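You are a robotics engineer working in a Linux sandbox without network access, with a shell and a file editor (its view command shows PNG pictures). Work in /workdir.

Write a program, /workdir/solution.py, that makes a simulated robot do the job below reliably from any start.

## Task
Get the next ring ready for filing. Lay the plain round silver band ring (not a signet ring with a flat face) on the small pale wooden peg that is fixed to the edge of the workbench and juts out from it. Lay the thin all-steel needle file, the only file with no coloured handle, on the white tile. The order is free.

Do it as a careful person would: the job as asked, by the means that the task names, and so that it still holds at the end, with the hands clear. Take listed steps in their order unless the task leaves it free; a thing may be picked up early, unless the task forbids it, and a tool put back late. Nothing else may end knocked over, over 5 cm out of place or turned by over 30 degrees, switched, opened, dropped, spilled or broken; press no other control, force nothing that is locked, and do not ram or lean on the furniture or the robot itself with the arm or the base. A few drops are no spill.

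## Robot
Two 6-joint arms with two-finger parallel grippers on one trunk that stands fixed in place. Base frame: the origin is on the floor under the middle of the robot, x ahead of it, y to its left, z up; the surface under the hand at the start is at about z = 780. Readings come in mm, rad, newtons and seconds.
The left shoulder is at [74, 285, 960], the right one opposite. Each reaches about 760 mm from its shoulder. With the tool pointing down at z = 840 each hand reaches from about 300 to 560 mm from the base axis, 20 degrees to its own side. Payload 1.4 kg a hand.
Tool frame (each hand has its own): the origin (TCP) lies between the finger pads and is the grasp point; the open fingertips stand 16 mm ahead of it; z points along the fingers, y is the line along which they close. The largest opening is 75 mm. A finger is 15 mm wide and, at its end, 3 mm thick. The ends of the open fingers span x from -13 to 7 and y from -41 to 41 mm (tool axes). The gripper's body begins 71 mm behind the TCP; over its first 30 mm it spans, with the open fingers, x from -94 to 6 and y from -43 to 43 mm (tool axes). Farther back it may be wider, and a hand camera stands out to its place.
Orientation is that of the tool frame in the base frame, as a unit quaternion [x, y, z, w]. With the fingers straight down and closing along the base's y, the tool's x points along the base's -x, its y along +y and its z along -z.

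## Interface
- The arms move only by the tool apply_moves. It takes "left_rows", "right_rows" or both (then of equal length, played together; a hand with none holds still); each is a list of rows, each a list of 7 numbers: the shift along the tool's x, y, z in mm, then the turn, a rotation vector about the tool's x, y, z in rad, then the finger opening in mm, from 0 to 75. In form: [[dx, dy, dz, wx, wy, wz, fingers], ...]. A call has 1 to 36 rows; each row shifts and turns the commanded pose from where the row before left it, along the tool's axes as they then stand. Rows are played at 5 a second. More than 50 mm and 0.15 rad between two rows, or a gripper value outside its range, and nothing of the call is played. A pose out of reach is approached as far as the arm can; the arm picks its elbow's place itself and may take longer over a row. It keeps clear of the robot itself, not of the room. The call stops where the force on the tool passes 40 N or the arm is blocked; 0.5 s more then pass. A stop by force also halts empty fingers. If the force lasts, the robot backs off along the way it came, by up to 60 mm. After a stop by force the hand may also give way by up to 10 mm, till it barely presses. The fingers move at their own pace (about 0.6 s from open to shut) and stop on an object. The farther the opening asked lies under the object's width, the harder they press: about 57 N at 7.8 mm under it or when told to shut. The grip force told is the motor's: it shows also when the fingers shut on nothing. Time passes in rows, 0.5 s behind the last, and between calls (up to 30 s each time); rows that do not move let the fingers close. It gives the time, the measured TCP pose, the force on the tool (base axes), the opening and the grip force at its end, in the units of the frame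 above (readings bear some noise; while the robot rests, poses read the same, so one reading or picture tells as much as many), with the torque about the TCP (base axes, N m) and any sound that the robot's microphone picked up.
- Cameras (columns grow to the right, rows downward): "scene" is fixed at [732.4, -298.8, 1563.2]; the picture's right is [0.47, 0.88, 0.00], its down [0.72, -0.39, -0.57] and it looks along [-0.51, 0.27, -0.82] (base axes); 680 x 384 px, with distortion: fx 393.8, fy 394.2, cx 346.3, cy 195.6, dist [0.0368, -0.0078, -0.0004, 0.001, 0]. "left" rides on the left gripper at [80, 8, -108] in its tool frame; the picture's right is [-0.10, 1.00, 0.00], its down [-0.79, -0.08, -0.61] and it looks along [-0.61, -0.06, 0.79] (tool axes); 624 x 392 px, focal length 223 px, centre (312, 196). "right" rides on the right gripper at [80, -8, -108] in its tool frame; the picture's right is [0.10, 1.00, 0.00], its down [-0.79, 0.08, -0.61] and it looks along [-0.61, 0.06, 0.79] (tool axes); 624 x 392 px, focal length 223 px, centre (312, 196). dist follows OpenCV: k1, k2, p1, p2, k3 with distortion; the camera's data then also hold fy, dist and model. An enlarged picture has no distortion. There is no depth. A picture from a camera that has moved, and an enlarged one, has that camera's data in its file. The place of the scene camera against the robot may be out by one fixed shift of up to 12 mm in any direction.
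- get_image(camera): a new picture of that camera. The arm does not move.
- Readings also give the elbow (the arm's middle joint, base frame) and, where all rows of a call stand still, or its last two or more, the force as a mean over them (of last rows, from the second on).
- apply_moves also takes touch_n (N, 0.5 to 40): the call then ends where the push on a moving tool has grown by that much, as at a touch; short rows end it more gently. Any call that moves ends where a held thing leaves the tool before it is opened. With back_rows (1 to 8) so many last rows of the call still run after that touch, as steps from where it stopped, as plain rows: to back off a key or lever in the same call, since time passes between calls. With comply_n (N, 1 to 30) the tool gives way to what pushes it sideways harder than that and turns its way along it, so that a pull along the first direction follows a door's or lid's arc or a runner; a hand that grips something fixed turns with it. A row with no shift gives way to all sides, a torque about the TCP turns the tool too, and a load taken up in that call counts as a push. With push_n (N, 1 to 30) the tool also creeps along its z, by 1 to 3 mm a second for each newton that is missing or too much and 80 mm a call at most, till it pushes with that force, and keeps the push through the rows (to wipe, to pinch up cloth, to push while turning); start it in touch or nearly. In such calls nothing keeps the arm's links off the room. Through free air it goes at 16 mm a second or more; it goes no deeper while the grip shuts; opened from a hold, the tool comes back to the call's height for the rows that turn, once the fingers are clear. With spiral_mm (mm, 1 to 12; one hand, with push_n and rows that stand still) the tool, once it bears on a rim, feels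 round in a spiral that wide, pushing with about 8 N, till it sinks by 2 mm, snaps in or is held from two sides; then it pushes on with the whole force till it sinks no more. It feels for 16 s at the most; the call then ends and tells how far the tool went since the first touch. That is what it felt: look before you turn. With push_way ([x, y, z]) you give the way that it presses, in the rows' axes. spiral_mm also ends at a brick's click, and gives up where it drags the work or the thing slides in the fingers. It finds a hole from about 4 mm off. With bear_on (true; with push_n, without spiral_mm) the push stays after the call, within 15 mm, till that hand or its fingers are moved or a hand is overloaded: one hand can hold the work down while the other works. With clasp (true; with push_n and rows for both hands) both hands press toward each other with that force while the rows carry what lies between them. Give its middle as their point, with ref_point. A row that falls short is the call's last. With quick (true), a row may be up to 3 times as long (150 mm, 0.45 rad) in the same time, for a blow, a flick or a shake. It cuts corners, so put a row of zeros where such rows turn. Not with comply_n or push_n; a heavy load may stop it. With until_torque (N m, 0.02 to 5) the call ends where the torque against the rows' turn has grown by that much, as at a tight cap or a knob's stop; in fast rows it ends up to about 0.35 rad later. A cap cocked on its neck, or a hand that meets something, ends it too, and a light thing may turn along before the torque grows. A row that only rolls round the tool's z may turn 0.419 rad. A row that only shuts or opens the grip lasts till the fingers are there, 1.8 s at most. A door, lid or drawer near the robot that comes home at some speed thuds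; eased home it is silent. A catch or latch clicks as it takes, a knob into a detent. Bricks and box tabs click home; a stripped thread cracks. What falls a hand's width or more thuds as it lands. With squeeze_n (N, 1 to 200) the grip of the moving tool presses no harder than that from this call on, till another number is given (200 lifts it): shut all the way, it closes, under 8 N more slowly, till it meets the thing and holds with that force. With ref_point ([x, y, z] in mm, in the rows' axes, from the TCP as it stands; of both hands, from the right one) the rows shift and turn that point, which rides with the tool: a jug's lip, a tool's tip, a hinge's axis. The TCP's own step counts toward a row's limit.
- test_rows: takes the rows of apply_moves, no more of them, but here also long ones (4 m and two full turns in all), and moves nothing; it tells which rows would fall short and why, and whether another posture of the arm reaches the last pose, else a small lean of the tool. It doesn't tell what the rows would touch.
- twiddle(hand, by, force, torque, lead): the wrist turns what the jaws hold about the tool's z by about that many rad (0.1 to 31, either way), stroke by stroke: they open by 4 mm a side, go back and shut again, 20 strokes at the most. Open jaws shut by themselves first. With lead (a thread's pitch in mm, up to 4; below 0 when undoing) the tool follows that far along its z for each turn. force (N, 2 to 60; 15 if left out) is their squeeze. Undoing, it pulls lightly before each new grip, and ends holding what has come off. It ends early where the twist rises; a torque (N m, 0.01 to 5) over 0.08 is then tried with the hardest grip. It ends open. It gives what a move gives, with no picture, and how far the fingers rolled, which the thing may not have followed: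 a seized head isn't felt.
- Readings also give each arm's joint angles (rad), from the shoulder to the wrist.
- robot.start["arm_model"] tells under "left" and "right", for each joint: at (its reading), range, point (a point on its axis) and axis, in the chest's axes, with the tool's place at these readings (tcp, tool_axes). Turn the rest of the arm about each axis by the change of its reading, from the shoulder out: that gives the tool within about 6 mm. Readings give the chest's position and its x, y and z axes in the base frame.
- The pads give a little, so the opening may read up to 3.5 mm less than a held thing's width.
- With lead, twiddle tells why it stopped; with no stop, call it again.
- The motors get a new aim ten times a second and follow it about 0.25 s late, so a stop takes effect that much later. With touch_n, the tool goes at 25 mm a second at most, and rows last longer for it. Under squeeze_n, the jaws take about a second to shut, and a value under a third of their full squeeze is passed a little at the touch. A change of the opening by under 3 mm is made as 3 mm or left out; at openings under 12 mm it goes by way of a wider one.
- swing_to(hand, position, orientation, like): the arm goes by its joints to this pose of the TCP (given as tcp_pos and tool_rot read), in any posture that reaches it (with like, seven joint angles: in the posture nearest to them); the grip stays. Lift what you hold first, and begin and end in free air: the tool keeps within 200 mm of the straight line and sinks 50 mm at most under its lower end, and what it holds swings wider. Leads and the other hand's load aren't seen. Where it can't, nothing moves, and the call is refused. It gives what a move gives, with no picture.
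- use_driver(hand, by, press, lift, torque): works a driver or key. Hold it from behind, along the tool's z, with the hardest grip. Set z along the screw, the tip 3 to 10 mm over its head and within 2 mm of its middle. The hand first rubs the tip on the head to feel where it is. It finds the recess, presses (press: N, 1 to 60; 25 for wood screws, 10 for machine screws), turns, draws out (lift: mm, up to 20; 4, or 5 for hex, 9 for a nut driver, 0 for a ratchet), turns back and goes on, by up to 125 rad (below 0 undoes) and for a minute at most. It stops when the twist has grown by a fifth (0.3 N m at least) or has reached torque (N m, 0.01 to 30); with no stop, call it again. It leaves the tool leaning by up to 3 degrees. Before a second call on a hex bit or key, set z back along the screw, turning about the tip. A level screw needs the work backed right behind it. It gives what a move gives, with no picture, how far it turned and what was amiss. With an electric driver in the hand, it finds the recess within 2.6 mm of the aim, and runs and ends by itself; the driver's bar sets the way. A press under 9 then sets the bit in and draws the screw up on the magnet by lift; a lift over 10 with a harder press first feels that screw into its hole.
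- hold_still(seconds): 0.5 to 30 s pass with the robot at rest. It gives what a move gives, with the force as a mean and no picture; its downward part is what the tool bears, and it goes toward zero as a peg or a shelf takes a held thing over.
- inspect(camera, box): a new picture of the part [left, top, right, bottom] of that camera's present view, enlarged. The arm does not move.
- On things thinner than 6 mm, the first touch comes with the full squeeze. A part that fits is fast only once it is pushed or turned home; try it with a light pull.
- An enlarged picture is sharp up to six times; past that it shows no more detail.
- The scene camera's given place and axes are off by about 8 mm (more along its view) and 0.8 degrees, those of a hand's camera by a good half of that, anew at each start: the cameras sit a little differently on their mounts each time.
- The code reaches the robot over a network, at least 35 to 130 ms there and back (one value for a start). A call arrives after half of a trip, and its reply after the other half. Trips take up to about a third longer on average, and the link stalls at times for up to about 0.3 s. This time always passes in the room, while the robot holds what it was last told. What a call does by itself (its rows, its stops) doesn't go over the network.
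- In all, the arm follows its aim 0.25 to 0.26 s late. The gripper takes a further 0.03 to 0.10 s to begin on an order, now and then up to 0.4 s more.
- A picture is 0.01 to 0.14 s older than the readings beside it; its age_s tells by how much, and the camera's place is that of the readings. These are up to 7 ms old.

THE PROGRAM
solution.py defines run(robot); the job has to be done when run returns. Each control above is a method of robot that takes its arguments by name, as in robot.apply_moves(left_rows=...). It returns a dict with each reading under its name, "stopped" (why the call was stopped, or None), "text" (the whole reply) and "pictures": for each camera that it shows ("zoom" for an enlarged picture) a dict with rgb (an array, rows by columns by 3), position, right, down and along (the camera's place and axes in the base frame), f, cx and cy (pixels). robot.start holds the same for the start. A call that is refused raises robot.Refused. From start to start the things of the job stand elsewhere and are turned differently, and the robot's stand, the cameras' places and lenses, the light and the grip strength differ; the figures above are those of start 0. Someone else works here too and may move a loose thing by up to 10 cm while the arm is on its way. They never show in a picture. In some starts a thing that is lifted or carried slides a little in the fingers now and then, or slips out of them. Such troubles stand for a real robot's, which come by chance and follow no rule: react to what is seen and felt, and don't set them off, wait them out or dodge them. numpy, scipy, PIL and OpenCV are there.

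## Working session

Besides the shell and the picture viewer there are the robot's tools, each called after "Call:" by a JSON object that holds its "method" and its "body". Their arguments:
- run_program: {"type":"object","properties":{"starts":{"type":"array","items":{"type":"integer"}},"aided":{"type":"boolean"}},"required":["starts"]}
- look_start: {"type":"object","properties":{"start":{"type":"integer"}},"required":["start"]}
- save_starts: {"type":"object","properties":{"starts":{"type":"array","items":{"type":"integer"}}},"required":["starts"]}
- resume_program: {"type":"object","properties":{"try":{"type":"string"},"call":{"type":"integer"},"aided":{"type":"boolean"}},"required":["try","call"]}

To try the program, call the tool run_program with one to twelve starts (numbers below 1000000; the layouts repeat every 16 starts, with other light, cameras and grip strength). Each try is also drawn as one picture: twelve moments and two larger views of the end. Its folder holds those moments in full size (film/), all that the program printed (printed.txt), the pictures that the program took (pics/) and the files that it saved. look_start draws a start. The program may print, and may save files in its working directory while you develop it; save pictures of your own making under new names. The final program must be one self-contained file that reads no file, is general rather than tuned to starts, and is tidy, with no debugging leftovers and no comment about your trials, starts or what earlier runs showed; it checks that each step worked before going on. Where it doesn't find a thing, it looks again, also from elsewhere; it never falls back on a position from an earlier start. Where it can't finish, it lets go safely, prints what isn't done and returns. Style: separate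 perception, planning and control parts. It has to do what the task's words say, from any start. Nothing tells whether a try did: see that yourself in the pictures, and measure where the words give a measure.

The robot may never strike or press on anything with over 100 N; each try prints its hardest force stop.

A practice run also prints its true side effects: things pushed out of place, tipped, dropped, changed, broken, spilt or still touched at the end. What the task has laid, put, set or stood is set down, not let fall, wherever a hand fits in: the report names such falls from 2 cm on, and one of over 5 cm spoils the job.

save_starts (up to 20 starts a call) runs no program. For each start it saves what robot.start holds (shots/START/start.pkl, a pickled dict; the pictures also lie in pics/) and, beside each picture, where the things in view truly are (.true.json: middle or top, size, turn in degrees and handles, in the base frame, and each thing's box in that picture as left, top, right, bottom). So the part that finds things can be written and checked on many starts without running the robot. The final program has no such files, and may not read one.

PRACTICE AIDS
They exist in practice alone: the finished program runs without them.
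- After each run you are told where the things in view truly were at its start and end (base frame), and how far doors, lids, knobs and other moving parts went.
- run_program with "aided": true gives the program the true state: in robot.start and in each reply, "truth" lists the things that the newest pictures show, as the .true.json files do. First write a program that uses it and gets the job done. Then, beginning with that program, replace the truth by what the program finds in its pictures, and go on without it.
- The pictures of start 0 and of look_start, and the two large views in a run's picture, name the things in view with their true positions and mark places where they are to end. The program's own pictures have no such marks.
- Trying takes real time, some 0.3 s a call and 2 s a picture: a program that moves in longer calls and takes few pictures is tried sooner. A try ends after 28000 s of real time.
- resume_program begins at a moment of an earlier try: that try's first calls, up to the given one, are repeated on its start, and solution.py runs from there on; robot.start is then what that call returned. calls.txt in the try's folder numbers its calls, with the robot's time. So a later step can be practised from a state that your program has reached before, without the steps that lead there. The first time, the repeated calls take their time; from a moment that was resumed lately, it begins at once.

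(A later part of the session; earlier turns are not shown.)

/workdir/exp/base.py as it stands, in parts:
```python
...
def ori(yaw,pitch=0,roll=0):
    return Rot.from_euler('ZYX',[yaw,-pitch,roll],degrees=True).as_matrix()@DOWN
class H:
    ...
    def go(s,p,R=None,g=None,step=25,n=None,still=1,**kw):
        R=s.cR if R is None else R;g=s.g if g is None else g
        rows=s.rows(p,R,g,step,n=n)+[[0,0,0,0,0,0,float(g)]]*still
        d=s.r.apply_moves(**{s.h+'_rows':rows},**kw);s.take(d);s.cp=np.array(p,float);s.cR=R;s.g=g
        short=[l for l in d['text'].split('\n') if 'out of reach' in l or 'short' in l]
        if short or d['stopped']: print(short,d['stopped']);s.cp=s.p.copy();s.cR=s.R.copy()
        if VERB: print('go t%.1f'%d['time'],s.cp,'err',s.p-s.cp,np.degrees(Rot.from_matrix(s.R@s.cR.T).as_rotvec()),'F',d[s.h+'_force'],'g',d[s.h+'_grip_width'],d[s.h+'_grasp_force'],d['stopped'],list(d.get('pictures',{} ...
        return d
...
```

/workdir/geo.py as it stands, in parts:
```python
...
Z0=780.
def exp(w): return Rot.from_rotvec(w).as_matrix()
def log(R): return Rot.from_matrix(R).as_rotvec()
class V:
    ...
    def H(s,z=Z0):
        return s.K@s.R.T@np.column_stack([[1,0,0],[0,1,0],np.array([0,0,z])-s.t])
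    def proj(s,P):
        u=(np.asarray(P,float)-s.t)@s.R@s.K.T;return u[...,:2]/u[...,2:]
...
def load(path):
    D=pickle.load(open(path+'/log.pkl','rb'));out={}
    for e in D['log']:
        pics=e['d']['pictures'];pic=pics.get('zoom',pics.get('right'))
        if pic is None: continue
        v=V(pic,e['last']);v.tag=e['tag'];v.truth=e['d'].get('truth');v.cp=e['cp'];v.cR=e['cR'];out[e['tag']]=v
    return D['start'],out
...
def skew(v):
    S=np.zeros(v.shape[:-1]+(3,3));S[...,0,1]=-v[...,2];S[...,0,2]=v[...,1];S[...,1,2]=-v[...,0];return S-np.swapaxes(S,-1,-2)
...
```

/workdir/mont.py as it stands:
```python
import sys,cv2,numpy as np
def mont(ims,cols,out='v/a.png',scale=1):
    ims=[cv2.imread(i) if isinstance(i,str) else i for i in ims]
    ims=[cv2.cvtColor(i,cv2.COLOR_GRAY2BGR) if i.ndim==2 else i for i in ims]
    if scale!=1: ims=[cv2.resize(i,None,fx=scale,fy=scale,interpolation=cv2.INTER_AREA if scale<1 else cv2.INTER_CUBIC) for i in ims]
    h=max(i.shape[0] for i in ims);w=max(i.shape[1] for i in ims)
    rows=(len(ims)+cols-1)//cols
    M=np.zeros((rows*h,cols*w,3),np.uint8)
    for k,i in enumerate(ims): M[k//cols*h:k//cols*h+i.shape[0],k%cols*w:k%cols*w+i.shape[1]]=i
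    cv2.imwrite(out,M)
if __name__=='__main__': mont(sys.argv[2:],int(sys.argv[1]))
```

View /workdir/v/a.png

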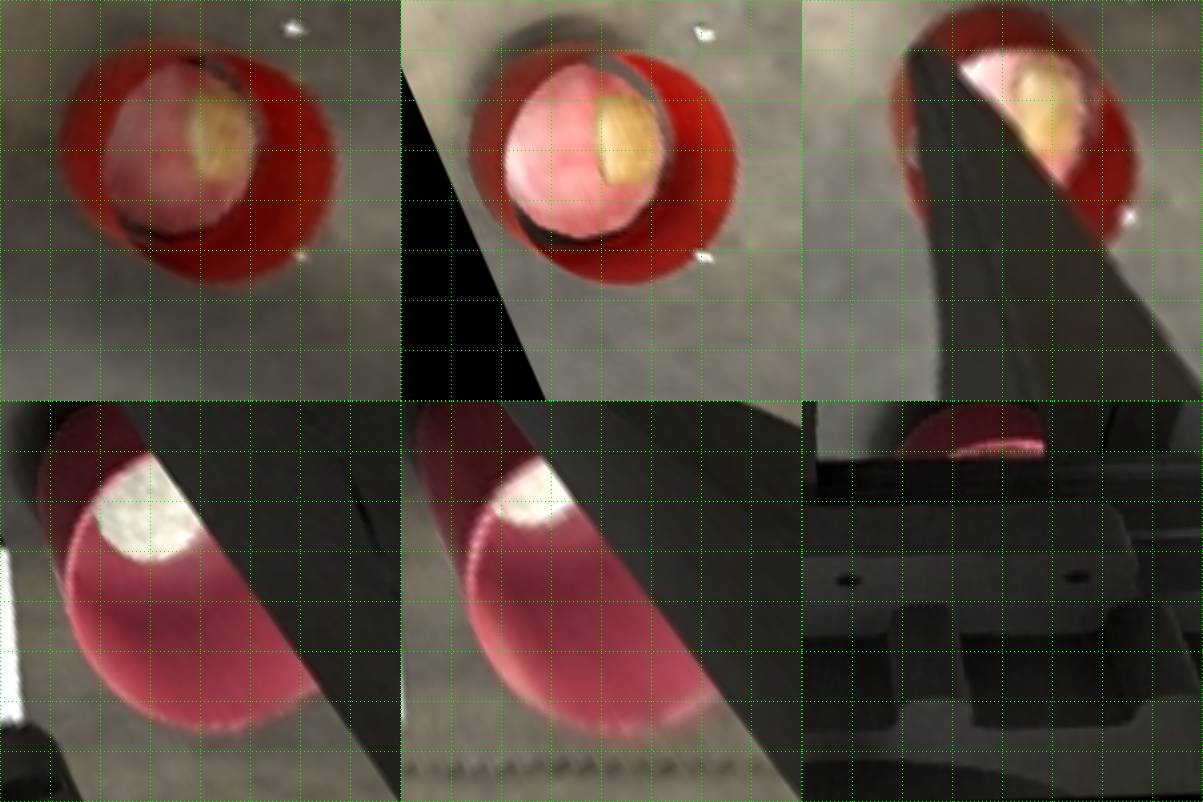

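```bash
cd /workdir; cat > gt4.py <<'E'
from geo import *
from mont import mont
S=pickle.load(open('gt.pkl','rb'))
T=np.array([[238,-163],[267,-139],[211,-125],[211,-145],[236,-137],[249,-173],[320,-145],[505,-15],[505,-15.]])
M=np.array([[234.3,-161.5],[263.1,-137.3],[207.2,-124.1],[207.5,-144],[232.2,-135.8],[245.5,-171.3],[316,-142.5],[500,-12.5],[500,-12.5]])
zt=T@[1,1j];zm=M@[1,1j];c=np.linalg.lstsq(np.column_stack([zm,np.ones(len(zm))]),zt,rcond=None)[0]
print(abs(c[0]),np.degrees(np.angle(c[0])),zm*c[0]+c[1]-zt)
Rz=exp([0,0,np.angle(c[0])])
for r,(st,Vs) in S.items():
    for t,v in Vs.items():
        if t[0] in 'vz':
            z=(v.t[0]+1j*v.t[1])*c[0]+c[1];v.t=np.array([z.real,z.imag,Z0+(v.t[2]-Z0)*abs(c[0])]);v.R=Rz@v.R
pickle.dump(S,open('gt_true.pkl','wb'))
for r in list(S)[:2]:
    for t,v in S[r][1].items():
        if t[0]=='v':
            dR=v.R@v.R0.T;tcp=v.t+dR@(v.tp-v.t0);print(t,v.q[[0,1,3,4,5,6]],np.degrees(log(dR)),tcp-v.tp)
ims=[]
for r in list(S)[:3]:
    Vs=S[r][1];ims+=[Vs['g75'].rgb[...,::-1],np.clip(128+100*(Vs['g75'].gray-Vs['g12'].gray),0,255).astype(np.uint8)]
mont(ims,3,scale=.8)
E
python3 gt4.py
```

```text
1.0024473590661171 -0.3228626276639962 [-0.1 +0.04j -0.09+0.14j -0.05-0.31j  0.14-0.26j -0.06-0.18j  0.07+0.15j -0.09+0.63j  0.09-0.1j   0.09-0.1j ]
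v0 [0.22 0.52 1.64 1.39 1.48 0.2 ] [ 0.42 -1.04  0.16] [ 0.16  3.27 -3.51]
v1 [0.4  0.59 1.53 1.42 1.41 0.36] [ 0.36 -1.03  0.22] [ 0.32  3.42 -3.86]
v2 [0.56 0.7  1.33 1.48 1.35 0.51] [ 0.32 -1.01  0.22] [ 0.22  3.69 -4.39]
v4 [0.48 0.56 1.77 1.22 1.37 0.44] [ 0.38 -0.98  0.44] [-0.82  4.53 -3.97]
v5 [0.34 0.42 1.98 1.04 1.25 0.81] [ 0.2  -1.25  0.49] [ 1.    3.64 -3.53]
v6 [0.63 0.61 1.68 1.28 1.52 0.1 ] [ 0.5  -0.76  0.13] [-1.46  3.29 -4.32]
v7 [0.48 0.47 2.06 1.01 1.38 0.43] [ 0.36 -1.07  0.51] [-0.34  3.7  -4.04]
v8 [0.5  0.32 2.15 0.84 1.48 0.49] [ 0.43 -0.89  0.26] [ 0.3   3.02 -3.35]
v9 [ 0.71  0.27  2.08  0.82  1.56 -0.07] [ 0.14 -0.26  0.32] [-3.44  1.42 -2.82]
v10 [ 0.81  0.22  2.13  0.8   1.57 -0.75] [-0.21 -0.13  0.32] [-4.33 -1.2  -2.85]
v11 [ 0.72  0.04  2.3   0.65  1.26 -1.12] [-0.54 -0.3   0.74] [-5.54 -1.79 -2.76]
v12 [ 0.72  0.11  2.36  0.52  1.26 -1.13] [-0.51 -0.34  0.75] [-5.01 -2.14 -2.35]
v13 [ 0.52  0.13  2.17  0.54  1.39 -0.52] [-0.13 -0.17  0.8 ] [-5.69  1.99 -2.03]
v14 [0.45 0.56 1.57 1.   1.57 0.1 ] [ 0.29 -0.37  0.65] [-2.78  4.68 -2.28]
v15 [0.47 0.29 1.99 0.53 1.61 0.11] [ 0.06 -0.19  0.52] [-2.76  2.64 -2.16]
v16 [0.41 0.83 1.03 1.27 1.57 0.06] [ 0.16 -0.28  0.6 ] [-2.88  5.52 -2.34]
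v17 [0.39 0.62 1.5  0.68 1.58 0.04] [ 0.09 -0.08  0.77] [-3.98  5.07 -2.67]
v18 [0.38 0.89 1.05 0.84 1.58 0.03] [ 0.02 -0.08  0.73] [-3.31  4.75 -2.47]
v19 [0.38 0.96 1.03 0.81 1.63 0.18] [ 0.12 -0.1   0.9 ] [-3.19  5.44 -2.33]
v20 [0.22 0.89 0.89 1.37 1.58 0.21] [ 0.31 -0.41  0.61] [-0.7   4.99 -2.57]
v21 [0.   0.56 1.48 1.21 1.36 0.35] [ 0.24 -0.84  0.62] [ 0.6   4.58 -2.01]
v24 [0.41 0.59 1.52 1.42 1.4  0.37] [ 0.42 -1.03  0.22] [ 0.02  3.66 -3.63]
v25 [0.23 0.54 1.63 1.41 1.47 0.21] [ 0.55 -0.98  0.36] [-0.7   5.03 -4.24]
v0 [0.22 0.52 1.65 1.4  1.49 0.2 ] [-2.02  0.22  0.14] [ 5.33 -1.28 -6.47]
v1 [0.4  0.59 1.53 1.42 1.41 0.37] [-2.32 -0.15  0.12] [ 5.96 -1.96 -7.02]
v2 [0.56 0.71 1.33 1.47 1.35 0.52] [-2.54 -0.51  0.08] [ 6.73 -2.61 -8.16]
v4 [0.48 0.58 1.76 1.21 1.37 0.45] [-2.41 -0.3   0.4 ] [ 5.33 -1.08 -7.84]
v5 [0.34 0.42 1.98 1.04 1.25 0.81] [-2.43  0.06  0.3 ] [ 5.6  -1.74 -9.23]
v6 [0.63 0.61 1.68 1.28 1.52 0.11] [-2.26 -0.61  0.05] [ 6.2 -2.3 -6.4]
v7 [0.47 0.48 2.06 1.01 1.39 0.43] [-2.35 -0.29  0.51] [ 6.12 -2.3  -7.88]
v8 [0.5  0.32 2.15 0.84 1.48 0.49] [-2.17 -0.23 -0.3 ] [ 7.9  -3.14 -7.85]
v9 [ 0.71  0.27  2.07  0.82  1.57 -0.06] [-2.26 -0.25 -0.53] [ 5.97 -2.98 -6.9 ]
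v10 [ 0.81  0.22  2.13  0.8   1.57 -0.75] [-2.38 -0.44 -0.54] [ 3.54 -3.91 -6.51]
v11 [ 0.72  0.06  2.29  0.66  1.26 -1.12] [-2.82  0.16 -0.36] [ 0.37 -3.97 -7.88]
v12 [ 0.72  0.11  2.36  0.52  1.26 -1.13] [-2.8   0.14 -0.39] [ 0.87 -4.05 -7.36]
v13 [ 0.52  0.13  2.18  0.53  1.39 -0.52] [-2.13  0.69 -0.57] [ 1.99  0.45 -7.58]
v14 [0.45 0.56 1.57 1.   1.57 0.1 ] [-2.03  0.23 -0.28] [ 5.01  0.27 -6.37]
v15 [0.46 0.28 2.   0.53 1.61 0.11] [-1.83  0.62 -0.9 ] [ 5.93 -1.21 -7.53]
v16 [0.41 0.83 1.03 1.27 1.58 0.06] [-2.13  0.37 -0.3 ] [ 4.48  1.65 -6.54]
v17 [0.39 0.63 1.49 0.69 1.58 0.04] [-1.8   0.89 -0.67] [ 4.18  2.17 -7.97]
v18 [0.39 0.89 1.05 0.85 1.59 0.04] [-1.81  0.93 -0.71] [ 4.29  3.15 -7.75]
v19 [0.38 0.96 1.03 0.81 1.63 0.18] [-1.79  0.87 -0.6 ] [ 4.83  2.34 -7.54]
v20 [0.22 0.9  0.88 1.38 1.58 0.21] [-1.91  0.75 -0.16] [ 5.28  1.85 -7.39]
v21 [0.   0.57 1.46 1.22 1.36 0.35] [-1.75  1.   -0.11] [ 5.33  2.57 -7.47]
v24 [0.4  0.59 1.52 1.42 1.4  0.37] [-2.28 -0.1   0.22] [ 6.2  -1.31 -7.25]
v25 [0.23 0.54 1.65 1.4  1.47 0.21] [-1.87  0.31  0.4 ] [ 4.82  0.44 -7.78]
```

View /workdir/v/a.png

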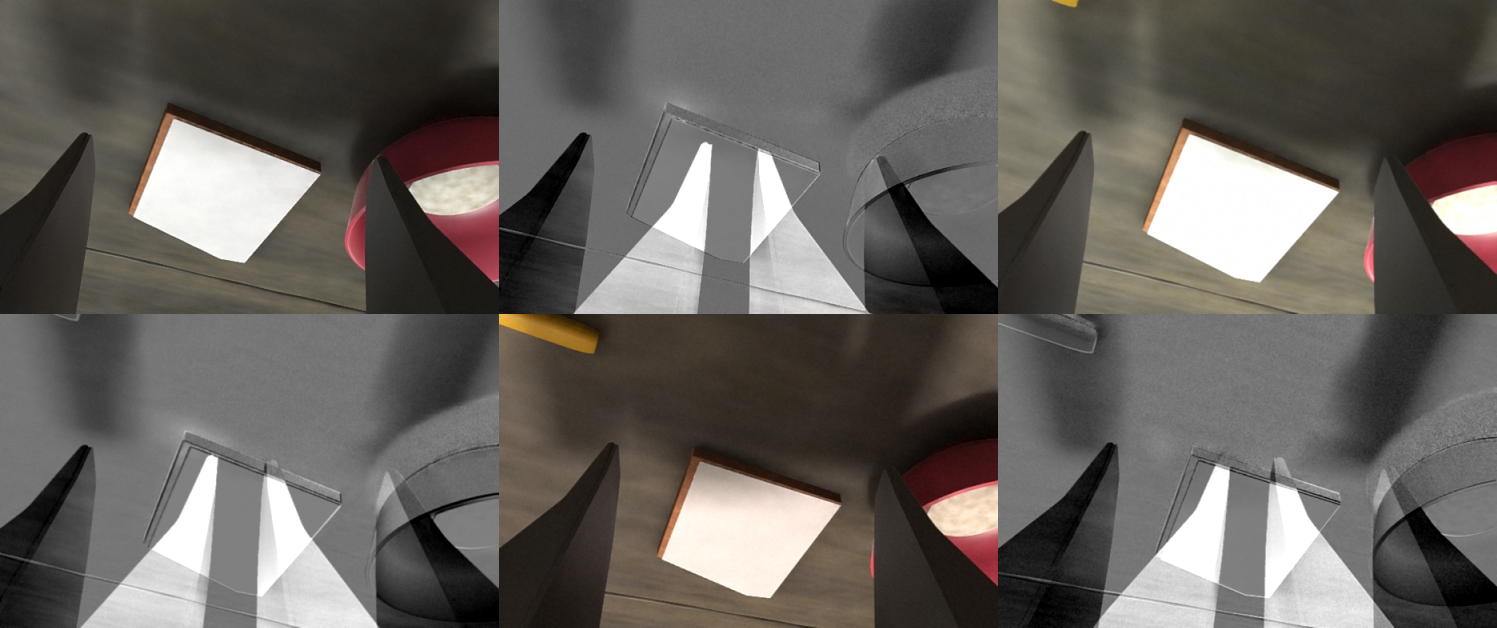

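```bash
cd /workdir; cat >> geo.py <<'E'
JJ=[0,1,3,4,5,6]
def chain(model,q,chest=np.array([0,0,960.])):
    R=np.eye(3);t=np.zeros(3);ax=[];pt=[]
    for j in JJ:
        a=np.array(model['axis'][j]);p=np.array(model['point'][j]);ax.append(R@a);pt.append(R@p+t+chest)
        Rj=exp(a*(q[j]-model['at'][j]));t=R@(p-Rj@p)+t;R=R@Rj
    return np.array(ax),np.array(pt),R@np.array(model['tcp'])+t+chest,R@np.array(model['tool_axes']).T
E
cat > kin.py <<'E'
from geo import *
S=pickle.load(open('gt_true.pkl','rb'))
def grav(ax,pt,tcp,R):
    ms=[(1.4,(pt[1]+pt[2])/2,1),(1.0,(pt[2]+pt[3])/2,2),(0.45,(pt[3]+pt[4])/2,3),(0.4,pt[5],4),(0.7,tcp+R@[-35,0,-100],5)]
    return np.array([sum(m*9.81e-3*ax[j]@np.cross(c-pt[j],[0,0,-1]) for m,c,k in ms if k>=j) for j in range(6)])
for mode in range(4):
  print('mode',mode)
  for r,(st,Vs) in S.items():
    mdl=st['arm_model']['right'];A=[];b=[];prev=None;taus=[]
    for t,v in Vs.items():
        if t[0]!='v': continue
        ax,pt,tcp,R=chain(mdl,v.q)
        J=np.vstack([np.cross(ax,v.t0-pt).T,ax.T]);X=np.kron(np.eye(2),v.tR);tau=grav(ax,pt,tcp,R);taus.append(tau)
        dq=np.sign(v.q[JJ]-prev) if prev is not None else np.zeros(6);prev=v.q[JJ]
        cols=[J*.02,X*np.r_[[4]*3,[.008]*3]]
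        if mode>=1: cols.append(J*tau*[.003,.003,.003,.01,.01,.01])
        if mode>=2: cols.append(J*np.tanh(tau/.05)*.003)
        if mode>=3: cols.append(J*dq*.003)
        w=np.r_[[1/.4]*3,[1/.0015]*3]
        A.append(np.hstack(cols)*w[:,None]);b.append(np.r_[v.t-v.t0,log(v.R@v.R0.T)]*w)
    A=np.vstack(A);b=np.concatenate(b);x=np.linalg.solve(A.T@A+np.eye(A.shape[1]),A.T@b);res=(b-A@x).reshape(-1,6)/w
    print(r[-6:],'rms',res[:,:3].std(0),np.degrees(res[:,3:].std(0)),'off',np.degrees(x[:6]*.02),'X',x[6:9]*4,np.degrees(x[9:12]*.008), x[12:] if mode==3 else '')
print(np.array(taus).min(0),np.array(taus).max(0), tcp-v.tp)
E
python3 kin.py
```

```text
mode 0
start0 rms [0.73 0.69 0.49] [0.13 0.26 0.19] off [ 0.35 -0.34  1.05 -1.22  0.87 -0.06] X [0.11 3.18 0.1 ] [-0.96  0.03 -0.1 ] 
start1 rms [0.64 2.15 1.72] [0.12 0.27 0.19] off [ 0.12  1.44 -1.29  1.07  2.45  0.43] X [-3.32  3.2   4.04] [-0.69 -0.1   0.09] 
start3 rms [0.73 3.19 2.15] [0.24 0.3  0.2 ] off [-1.81  2.18 -1.66  2.21 -1.74  0.81] X [  2.22   1.73 -10.49] [-0.33 -0.28  0.84] 
start5 rms [1.11 3.7  2.86] [0.26 0.27 0.2 ] off [-0.57  2.71 -2.85  3.17  1.25 -0.92] X [  6.38   0.88 -10.99] [-0.85 -0.03 -0.18] 
start6 rms [0.41 0.65 0.66] [0.11 0.25 0.19] off [-0.39  0.26  0.15 -0.49 -1.04 -2.43] X [-2.94 -3.35 -1.56] [-0.77 -0.14 -0.17] 
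start7 rms [0.68 0.93 0.86] [0.14 0.26 0.21] off [-0.46  0.08  0.84 -0.65  0.49  1.19] X [-6.14 -2.91  4.66] [-0.72 -0.24  0.07] 
mode 1
start0 rms [0.45 0.51 0.31] [0.13 0.07 0.2 ] off [ 0.35 -0.59  0.34 -0.93  0.61 -0.04] X [0.05 2.8  1.34] [-0.71  0.07 -0.1 ] 
start1 rms [0.73 2.21 1.05] [0.16 0.21 0.2 ] off [ 0.11  2.32 -1.66  0.99  2.03  0.33] X [-2.48  3.02  3.75] [-0.31  0.03  0.19] 
start3 rms [0.91 3.14 1.38] [0.25 0.31 0.21] off [-1.88  3.31 -1.48  2.07 -2.25  0.79] X [  3.49   1.59 -11.17] [ 0.07 -0.13  0.81] 
start5 rms [1.26 3.57 1.79] [0.27 0.35 0.22] off [-0.63  4.41 -2.49  2.88  0.65 -1.01] X [  8.14   0.78 -12.38] [-0.35  0.16 -0.14] 
start6 rms [0.25 0.68 0.54] [0.14 0.1  0.2 ] off [-0.39  0.3  -0.4  -0.33 -1.31 -2.42] X [-2.8  -3.68 -0.85] [-0.53 -0.08 -0.17] 
start7 rms [0.48 1.04 0.56] [0.17 0.12 0.22] off [-0.46  0.34  0.16 -0.57  0.18  1.18] X [-5.9  -3.2   5.13] [-0.44 -0.16  0.09] 
mode 2
start0 rms [0.45 0.51 0.32] [0.13 0.07 0.2 ] off [ 0.36 -0.58  0.34 -0.94  0.61 -0.04] X [0.05 2.79 1.32] [-0.7   0.07 -0.1 ] 
start1 rms [0.74 2.2  1.03] [0.16 0.2  0.21] off [ 0.11  2.29 -1.59  0.97  1.96  0.33] X [-2.4   2.94  3.71] [-0.24  0.05  0.19] 
start3 rms [0.9  3.12 1.34] [0.23 0.31 0.23] off [-1.9   3.25 -1.4   2.07 -2.39  0.76] X [  3.65   1.6  -11.1 ] [ 0.18 -0.11  0.82] 
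start5 rms [1.29 3.56 1.76] [0.26 0.35 0.23] off [-0.64  4.33 -2.38  2.87  0.52 -1.04] X [  8.29   0.76 -12.36] [-0.25  0.18 -0.13] 
start6 rms [0.25 0.69 0.53] [0.14 0.1  0.2 ] off [-0.4   0.29 -0.38 -0.32 -1.32 -2.42] X [-2.78 -3.66 -0.83] [-0.52 -0.08 -0.17] 
start7 rms [0.43 1.04 0.55] [0.17 0.12 0.23] off [-0.46  0.35  0.19 -0.59  0.11  1.17] X [-5.82 -3.24  5.1 ] [-0.38 -0.14  0.11] 
mode 3
start0 rms [0.26 0.52 0.33] [0.13 0.05 0.12] off [ 0.26 -0.57  0.34 -0.87  0.6  -0.07] X [0.18 3.03 1.58] [-0.68  0.05 -0.12] [ 0.    0.09  0.6   0.85  0.96  0.12  0.   -0.08  0.04  0.13  0.11  0.69 -0.77 -0.14 -0.19 -0.17 -0.1  -0.15]
start1 rms [0.82 1.7  0.97] [0.17 0.21 0.15] off [-0.09  2.28 -1.58  1.15  1.96  0.32] X [-2.01  3.34  4.17] [-0.22  0.02  0.07] [ 0.   -0.46 -0.05  0.67  1.53 -0.26  0.    0.3  -0.21  0.51  0.93 -1.54 -1.52 -0.    0.36  0.35 -0.05 -0.04]
start3 rms [1.2  2.55 1.27] [0.24 0.31 0.2 ] off [-2.1   3.23 -1.37  2.29 -2.39  0.72] X [  3.89   2.07 -10.49] [ 0.17 -0.17  0.72] [ 0.   -0.55 -0.93  0.47  0.99 -0.39  0.    0.42 -0.18  0.84  2.52 -2.31 -1.71  0.06  0.33  0.53  0.29 -0.01]
start5 rms [1.43 2.87 1.68] [0.29 0.35 0.19] off [-0.91  4.33 -2.51  3.11  0.47 -1.08] X [  8.85   1.34 -11.61] [-0.19  0.17 -0.25] [ 0.   -0.84 -1.1   0.46  1.68 -0.41  0.    0.57 -0.33  1.11  2.31 -2.44 -2.04  0.29  0.7   0.37  0.02  0.  ]
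start6 rms [0.19 0.46 0.51] [0.15 0.09 0.13] off [-0.51  0.3  -0.41 -0.23 -1.34 -2.43] X [-2.59 -3.43 -0.5 ] [-0.49 -0.09 -0.23] [ 0.   -0.06  0.41  0.68  0.79  0.02  0.    0.04 -0.05  0.15  0.58  0.13 -0.88 -0.03 -0.03 -0.08  0.08 -0.17]
start7 rms [0.44 0.62 0.53] [0.18 0.12 0.15] off [-0.59  0.34  0.21 -0.45  0.12  1.09] X [-5.72 -2.8   5.54] [-0.39 -0.18  0.11] [ 0.   -0.18  0.51  0.45  0.85 -0.08  0.    0.04  0.03  0.5   0.88 -0.48 -1.12 -0.13 -0.14  0.02  0.11 -0.18]
[ 0.    5.03  3.2  -0.63 -0.04 -0.01] [ 0.   12.43  5.6   0.57  0.22  0.  ] [ 0.07  0.02 -0.05]
```

```bash
cd /workdir; cat > kin2.py <<'E'
from geo import *
S=pickle.load(open('gt_true.pkl','rb'))
exec(open('kin.py').read().split("for mode")[0].split("\n",2)[2])
for mode in ['base','base+links','base+gain','all']:
  print('mode',mode)
  for r,(st,Vs) in S.items():
    mdl=st['arm_model']['right'];A=[];b=[];prev=None
    for t,v in Vs.items():
        if t[0]!='v': continue
        ax,pt,tcp,R=chain(mdl,v.q)
        J=np.vstack([np.cross(ax,v.t0-pt).T,ax.T]);X=np.kron(np.eye(2),v.tR);tau=grav(ax,pt,tcp,R)
        dq=np.sign(v.q[JJ]-prev) if prev is not None else np.zeros(6);prev=v.q[JJ]
        Bs=np.block([[np.eye(3)*15,-skew(v.t0-pt[0])*.02],[np.zeros((3,3)),np.eye(3)*.02]])
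        cols=[J*.03,X*np.r_[[4]*3,[.008]*3],Bs,J*(tau-[0,8,4,0,0,0])*[.003,.003,.003,.01,.01,.01],J*dq*.003]
        if 'links' in mode or mode=='all': cols.append(np.vstack([np.diff(pt,axis=0).T*.01,np.zeros((3,5))]))
        if 'gain' in mode or mode=='all': cols.append(J*(v.q[JJ]-[.4,.5,1.7,1,1.5,0])*.01)
        w=np.r_[[1/.4]*3,[1/.0015]*3]
        A.append(np.hstack(cols)*w[:,None]);b.append(np.r_[v.t-v.t0,log(v.R@v.R0.T)]*w)
    A=np.vstack(A);b=np.concatenate(b);x=np.linalg.solve(A.T@A+np.eye(A.shape[1]),A.T@b);res=(b-A@x).reshape(-1,6)/w
    print(r[-6:],'rms',res[:,:3].std(0),np.degrees(res[:,3:].std(0)),'off',np.degrees(x[:6]*.03),'X',x[6:9]*4,np.degrees(x[9:12]*.008),'base',x[12:15]*15,np.degrees(x[15:18]*.02))
    if mode=='base': print('      ',x[18:])
E
python3 kin2.py
```

```text
mode base
start0 rms [0.18 0.26 0.19] [0.03 0.04 0.04] off [ 0.14  0.61  0.32 -0.5   0.04 -0.18] X [0.04 3.01 1.23] [-0.51 -0.08 -0.11] base [-0.5  -0.61 -1.45] [-0.01 -0.97  0.06]
       [ 0.    0.21  0.21  1.04  1.43  0.05 -0.83 -0.2  -0.02  0.01 -0.31 -0.17]
start1 rms [0.16 0.3  0.27] [0.05 0.04 0.05] off [0.37 0.45 0.33 1.24 1.78 0.91] X [-2.95  1.98  5.28] [-0.35 -0.17  0.03] base [ 9.17  0.49 -3.4 ] [ 0.03 -0.86  0.17]
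       [ 0.    0.22  0.25  0.98  0.86 -0.05 -0.9  -0.29 -0.07  0.04 -0.33 -0.2 ]
start3 rms [0.23 0.33 0.23] [0.05 0.04 0.05] off [-0.47  0.7  -0.2   2.58 -2.67  2.59] X [ 2.98 -0.37 -7.54] [ 0.05 -0.1   0.17] base [12.12 -4.68 -3.66] [-0.21 -0.75 -0.21]
       [ 0.    0.3  -0.05  1.06  1.1  -0.01 -0.71 -0.25  0.    0.12 -0.25 -0.17]
start5 rms [0.31 0.48 0.86] [0.13 0.05 0.05] off [ 0.2   0.54 -0.11  3.02  0.51 -0.18] X [ 7.5  -0.13 -9.33] [-0.51  0.07 -0.05] base [14.75 -0.45 -4.11] [-0.1  -0.65  0.09]
       [ 0.    0.15 -0.14  1.01  1.56 -0.01 -0.98 -0.15 -0.03 -0.21 -0.33 -0.23]
start6 rms [0.16 0.2  0.23] [0.05 0.04 0.04] off [-0.21  0.61  0.13 -0.01 -1.95 -2.42] X [-2.98 -3.67 -0.51] [-0.39 -0.19 -0.09] base [ 2.47 -0.85 -1.93] [-0.13 -0.99 -0.09]
       [ 0.    0.26  0.36  0.84  1.39  0.03 -0.7  -0.19  0.   -0.04 -0.2  -0.22]
start7 rms [0.16 0.22 0.19] [0.03 0.04 0.05] off [-0.06  0.49  0.4   0.3  -0.4   1.44] X [-6.07 -2.79  6.49] [-0.3  -0.25  0.21] base [ 3.24 -3.18 -3.55] [-0.02 -1.13 -0.02]
       [ 0.    0.24  0.32  0.91  0.88 -0.03 -0.87 -0.24 -0.04  0.01 -0.26 -0.18]
mode base+links
start0 rms [0.18 0.24 0.2 ] [0.03 0.04 0.04] off [ 0.15  0.57  0.27 -0.43  0.05 -0.18] X [0.19 2.93 1.41] [-0.52 -0.07 -0.1 ] base [-0.91 -0.81 -2.2 ] [-0.01 -0.96  0.06]
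start1 rms [0.16 0.3  0.26] [0.05 0.04 0.05] off [0.37 0.44 0.3  1.3  1.76 0.91] X [-3.    1.95  5.  ] [-0.33 -0.17  0.03] base [ 9.33  0.61 -3.96] [ 0.02 -0.87  0.17]
start3 rms [0.23 0.31 0.23] [0.05 0.04 0.05] off [-0.46  0.67 -0.23  2.61 -2.66  2.6 ] X [ 3.1  -0.43 -7.24] [ 0.04 -0.1   0.17] base [11.76 -4.88 -3.98] [-0.22 -0.74 -0.2 ]
start5 rms [0.29 0.47 0.86] [0.13 0.05 0.05] off [ 0.2   0.57 -0.    2.9   0.52 -0.19] X [ 7.4  -0.01 -8.39] [-0.52  0.07 -0.05] base [15.15 -0.39 -3.11] [-0.1  -0.66  0.09]
start6 rms [0.15 0.16 0.21] [0.04 0.04 0.04] off [-0.2   0.56  0.02  0.1  -1.92 -2.41] X [-2.79 -3.79 -0.2 ] [-0.4  -0.17 -0.07] base [ 1.84 -1.2  -2.85] [-0.14 -0.95 -0.09]
start7 rms [0.14 0.21 0.19] [0.03 0.04 0.05] off [-0.05  0.46  0.3   0.42 -0.4   1.45] X [-6.03 -2.92  6.55] [-0.3  -0.24  0.21] base [ 3.09 -3.26 -4.72] [-0.03 -1.11 -0.02]
mode base+gain
start0 rms [0.18 0.24 0.2 ] [0.03 0.04 0.04] off [ 0.12  0.6   0.34 -0.51  0.05 -0.19] X [0.16 3.02 1.31] [-0.5 -0.1 -0.1] base [-0.39 -0.5  -1.28] [-0.02 -0.95  0.06]
start1 rms [0.16 0.3  0.25] [0.05 0.04 0.04] off [0.36 0.24 0.38 1.4  1.79 0.92] X [-2.97  2.01  5.26] [-0.35 -0.18  0.03] base [ 9.62  0.71 -4.45] [ 0.02 -0.86  0.16]
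start3 rms [0.23 0.32 0.23] [0.05 0.04 0.04] off [-0.48  0.62 -0.17  2.61 -2.67  2.59] X [ 3.14 -0.39 -7.46] [ 0.06 -0.11  0.18] base [12.43 -4.54 -3.8 ] [-0.23 -0.74 -0.21]
start5 rms [0.32 0.46 0.85] [0.13 0.05 0.04] off [ 0.18  0.64  0.14  2.73  0.51 -0.21] X [ 7.56  0.06 -9.14] [-0.49  0.03 -0.05] base [15.08 -0.35 -2.57] [-0.11 -0.65  0.08]
start6 rms [0.14 0.19 0.21] [0.04 0.04 0.04] off [-0.21  0.61 -0.05  0.15 -1.94 -2.43] X [-2.87 -3.82 -0.47] [-0.37 -0.2  -0.08] base [ 2.21 -0.85 -2.39] [-0.14 -0.97 -0.09]
start7 rms [0.15 0.22 0.18] [0.03 0.04 0.04] off [-0.06  0.36  0.34  0.47 -0.39  1.45] X [-6.   -2.86  6.51] [-0.3  -0.26  0.2 ] base [ 3.42 -3.04 -4.43] [-0.03 -1.1  -0.03]
mode all
start0 rms [0.17 0.23 0.2 ] [0.03 0.03 0.04] off [ 0.13  0.54  0.36 -0.48  0.05 -0.19] X [0.26 2.97 1.45] [-0.5 -0.1 -0.1] base [-0.68 -0.69 -2.51] [-0.03 -0.94  0.06]
start1 rms [0.15 0.31 0.25] [0.05 0.04 0.04] off [0.36 0.26 0.37 1.4  1.78 0.91] X [-3.    2.01  5.05] [-0.34 -0.18  0.02] base [ 9.73  0.81 -4.21] [ 0.02 -0.86  0.16]
start3 rms [0.23 0.32 0.23] [0.05 0.04 0.04] off [-0.47  0.59 -0.15  2.61 -2.66  2.59] X [ 3.17 -0.38 -7.16] [ 0.05 -0.11  0.18] base [12.27 -4.66 -3.78] [-0.23 -0.73 -0.21]
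start5 rms [0.3  0.45 0.85] [0.13 0.05 0.04] off [ 0.19  0.62  0.11  2.77  0.5  -0.2 ] X [ 7.52  0.01 -8.34] [-0.49  0.04 -0.05] base [15.45 -0.26 -3.26] [-0.11 -0.65  0.08]
start6 rms [0.14 0.16 0.21] [0.04 0.04 0.03] off [-0.2   0.56  0.02  0.12 -1.92 -2.42] X [-2.81 -3.79 -0.14] [-0.39 -0.19 -0.07] base [ 1.78 -1.18 -2.72] [-0.14 -0.95 -0.09]
start7 rms [0.14 0.22 0.18] [0.03 0.04 0.04] off [-0.06  0.37  0.34  0.48 -0.4   1.45] X [-6.01 -2.88  6.6 ] [-0.29 -0.25  0.2 ] base [ 3.54 -3.01 -4.84] [-0.03 -1.1  -0.03]
```

```bash
cd /workdir
cat > beam.py <<'E'
from geo import *
from mont import mont
S=pickle.load(open('gt_true.pkl','rb'))
Vs=S['runs/005_start0'][1];ims=[]
for t in ['v4','v7','v8','v9','v10','v12']:
    v=Vs[t];im=np.clip(v.rgb[...,::-1]*1.6,0,255).astype(np.uint8).copy();print(t,v.t)
    for (x,z),c in [((175,830),(0,255,0)),((175,890),(0,0,255))]:
        P=np.array([[x,y,z] for y in range(-400,200,5)],float);ok=((P-v.t)@v.R)[:,2]>10
        for u in v.proj(P[ok]): cv2.circle(im,tuple(np.int32(np.clip(u,-999,999))),1,c,-1)
    ims.append(im)
mont(ims,3,scale=.8)
E
python3 beam.py
```

```text
v4 [ 232.68 -143.15  988.45]
v7 [ 187.64 -169.96  957.04]
v8 [ 182.16 -166.74  946.18]
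v9 [ 204.9  -192.93  954.7 ]
v10 [ 265.06 -211.25  955.66]
v12 [ 288.7  -219.01  897.82]
```

View /workdir/v/a.png

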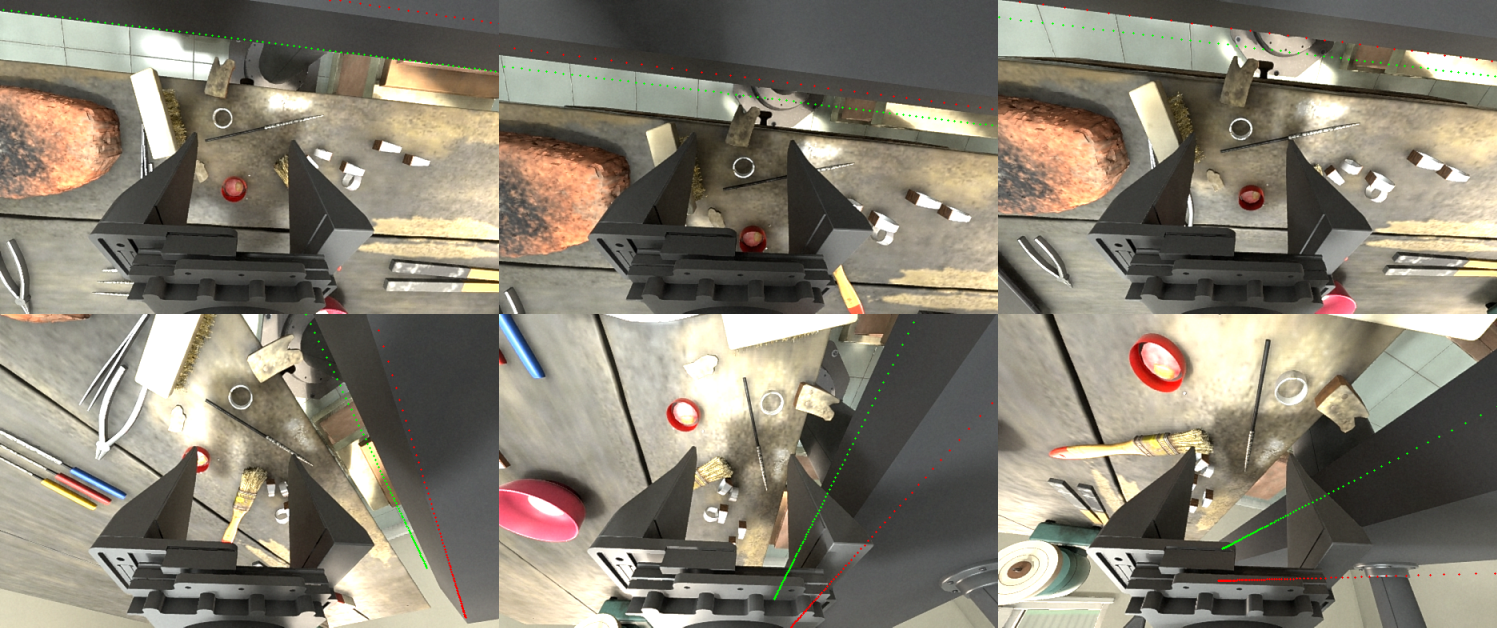

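```bash
cd /workdir; cat > beam.py <<'E'
from geo import *
from mont import mont
S=pickle.load(open('gt_true.pkl','rb'))
ims=[]
for s in (0,5,3):
  Vs=S['runs/005_start%d'%s][1]
  for t,y in [('v4',-100),('v7',-100),('v8',-100),('v9',-250),('v10',-170),('v12',-130)]:
    v=Vs[t];x=np.arange(130,230,.25);z=np.arange(910,800,-.25)
    P=np.stack(np.broadcast_arrays(x[None],y,z[:,None]),-1);u=v.proj(P.reshape(-1,3)).reshape(len(z),len(x),2).astype(np.float32)
    g=cv2.remap(v.gray,u[...,0],u[...,1],cv2.INTER_LINEAR,borderMode=cv2.BORDER_REPLICATE);g=cv2.GaussianBlur(g,(0,0),2)
    e=np.hypot(cv2.Sobel(g,-1,1,0),cv2.Sobel(g,-1,0,1));e=np.clip(e*6,0,1)
    acc=e if t=='v4' else acc+e
  im=cv2.cvtColor(np.uint8(np.clip(acc*70,0,255)),cv2.COLOR_GRAY2BGR)
  for k in range(0,440,40): im[k,::4]=(0,255,0)
  for k in range(0,400,40): im[::4,k]=(0,255,0)
  ims.append(im)
mont(ims,3)
E
python3 beam.py
cat > exp/e5.py <<'E'
def run(robot):
    a=H(robot);b=H(robot,'left')
    b.go([300,300,960],ori(0))
    a.go([290,-150,860],ori(30,0),g=29)
    for yaw in (-45,0,30,60,90,107):
        out=[]
        for pitch in (-25,-12,0,20):
            R=ori(yaw,pitch);p0=np.array([270,-145,797.])
            rows=a.rows(p0,R,29,n=1)+[[*map(float,R.T@[-3,0,0]),0,0,0,29]]*35
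            t=robot.test_rows(right_rows=rows)['text']
            if 'every' in t: out.append('ok')
            else:
                k=int(t.split('(row ')[1].split(':')[0]);out.append('%d %s'%(270-3*(k-2),t.split('(row ')[1].split(':')[1][:34].split()[-2:]))
        print(yaw,out)
E
cat exp/base.py exp/e5.py > solution.py
```

```text
(no output)
```

Call:
{"method": "run_program", "body": {"starts": [5]}}

```text
start 5: the program ran to its end; ended at 7 s after 26 calls; force stops 0; side effects: none; picture: runs/006_start5/film.png
truly, at the start (base frame, mm): plain band ring middle [211.0, -145.0, 785.0], turned 49.0 degrees; bench pin middle [198.0, -168.0, 786.0], turned -90.0 degrees; half-round needle file middle [245.0, -115.0, 782.0], turned 107.0 degrees; white tile top [575.0, -97.0, 786.0], turned -94.0 degrees; signet ring middle [254.0, 29.0, 792.0], turned -96.0 degrees; signet ring middle [283.0, -6.0, 791.0], turned -100.0 degrees; signet ring middle [299.0, -4.0, 790.0], turned 158.0 degrees; signet ring middle [267.0, 72.0, 790.0], turned -92.0 degrees; signet ring middle [268.0, -46.0, 788.0], turned 78.0 degrees; signet ring middle [281.0, -58.0, 789.0], turned -126.0 degrees; paintbrush middle [357.0, -38.0, 784.0], turned -147.0 degrees; brass wire brush middle [241.0, -223.0, 798.0], turned -165.0 degrees; tweezers arm middle [296.0, -251.0, 784.0], turned to 0.0 degrees (shut 0.0, open 4.0); steel tweezers middle [304.0, -247.0, 784.0], turned -1.0 degrees; flat-nose pliers middle [350.0, -228.0, 784.0], turned 9.0 degrees; flat-nose pliers handle middle [350.0, -217.0, 783.0], turned to 0.0 degrees (shut 0.0, open 28.0)
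truly, at the end (base frame, mm): plain band ring middle [211.0, -145.0, 785.0], turned 49.0 degrees; bench pin middle [198.0, -168.0, 786.0], turned -90.0 degrees; half-round needle file middle [245.0, -115.0, 782.0], turned 107.0 degrees; white tile top [575.0, -97.0, 786.0], turned -94.0 degrees; red bottle cap middle [320.0, -145.0, 786.0], turned -90.0 degrees; crucible shard middle [302.0, -186.0, 782.0], turned -90.0 degrees; brass wire brush middle [241.0, -223.0, 798.0], turned -165.0 degrees; flat-nose pliers handle middle [350.0, -217.0, 783.0], turned to 0.0 degrees (shut 0.0, open 28.0); steel tweezers middle [304.0, -247.0, 784.0], turned -1.0 degrees; flat-nose pliers middle [350.0, -228.0, 784.0], turned 9.0 degrees; tweezers arm middle [296.0, -251.0, 784.0], turned to 0.0 degrees (shut 0.0, open 4.0); signet ring middle [281.0, -58.0, 789.0], turned -126.0 degrees; signet ring middle [268.0, -46.0, 788.0], turned 78.0 degrees; paintbrush middle [357.0, -38.0, 784.0], turned -147.0 degrees; signet ring middle [283.0, -6.0, 791.0], turned -100.0 degrees; signet ring middle [299.0, -4.0, 790.0], turned 158.0 degrees
truly, parts that move: tweezers arm turns from 0 (shut) to 4 (open) degrees: 0 at the start, 0 to 0 on the way, 0 at the end; flat-nose pliers handle turns from 0 (shut) to 28 (open) degrees: 0 at the start, 0 to 0 on the way, 0 at the end; polisher switch turns from 13 (shut) to -13 (open) degrees: 13 at the start, 13 to 13 on the way, 13 at the end; polishing mop turns from 0 (shut) to 360 (open) degrees: -0 at the start, -0 to -0 on the way, -0 at the end
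-45 ['180 ["robot\'s", \'bo\']', '186 ["robot\'s", \'bo\']', '192 ["robot\'s", \'bo\']', '210 ["robot\'s", \'bo\']']
0 ['171 ["robot\'s", \'bo\']', '168 ["robot\'s", \'bo\']', '171 ["robot\'s", \'bo\']', '192 ["robot\'s", \'bo\']']
30 ['180 ["robot\'s", \'bo\']', '177 ["robot\'s", \'bo\']', '189 ["robot\'s", \'bo\']', '210 ["robot\'s", \'bo\']']
60 ['189 ["robot\'s", \'bo\']', '195 ["robot\'s", \'bo\']', '201 ["robot\'s", \'bo\']', '210 ["robot\'s", \'bo\']']
90 ['207 ["robot\'s", \'bo\']', '207 ["robot\'s", \'bo\']', '204 ["robot\'s", \'bo\']', '204 ["robot\'s", \'bo\']']
107 ['237 ["robot\'s", \'bo\']', '234 ["robot\'s", \'bo\']', '228 ["robot\'s", \'bo\']', '210 ["robot\'s", \'bo\']']
```

View /workdir/v/a.png

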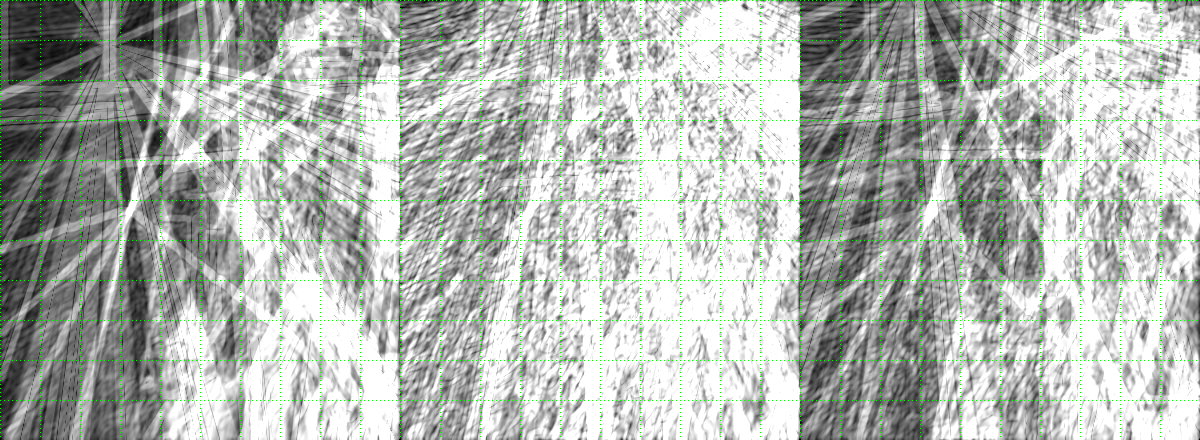

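```bash
cd /workdir
cat > he.py <<'E'
from geo import *
from mont import mont
S=pickle.load(open('gt_true.pkl','rb'))
ims=[]
for s in (0,5):
    Vs=S['runs/005_start%d'%s][1]
    m=np.mean([v.rgb.astype(float) for t,v in Vs.items() if t[0]=='v' and (s==0 or int(t[1:])<7)],0)
    im=np.uint8(np.clip(m[140:340,90:500,::-1]*2,0,255));ims.append(cv2.resize(im,None,fx=3,fy=3,interpolation=cv2.INTER_CUBIC))
mont(ims,1)
E
python3 he.py
```

```text
(no output)
```

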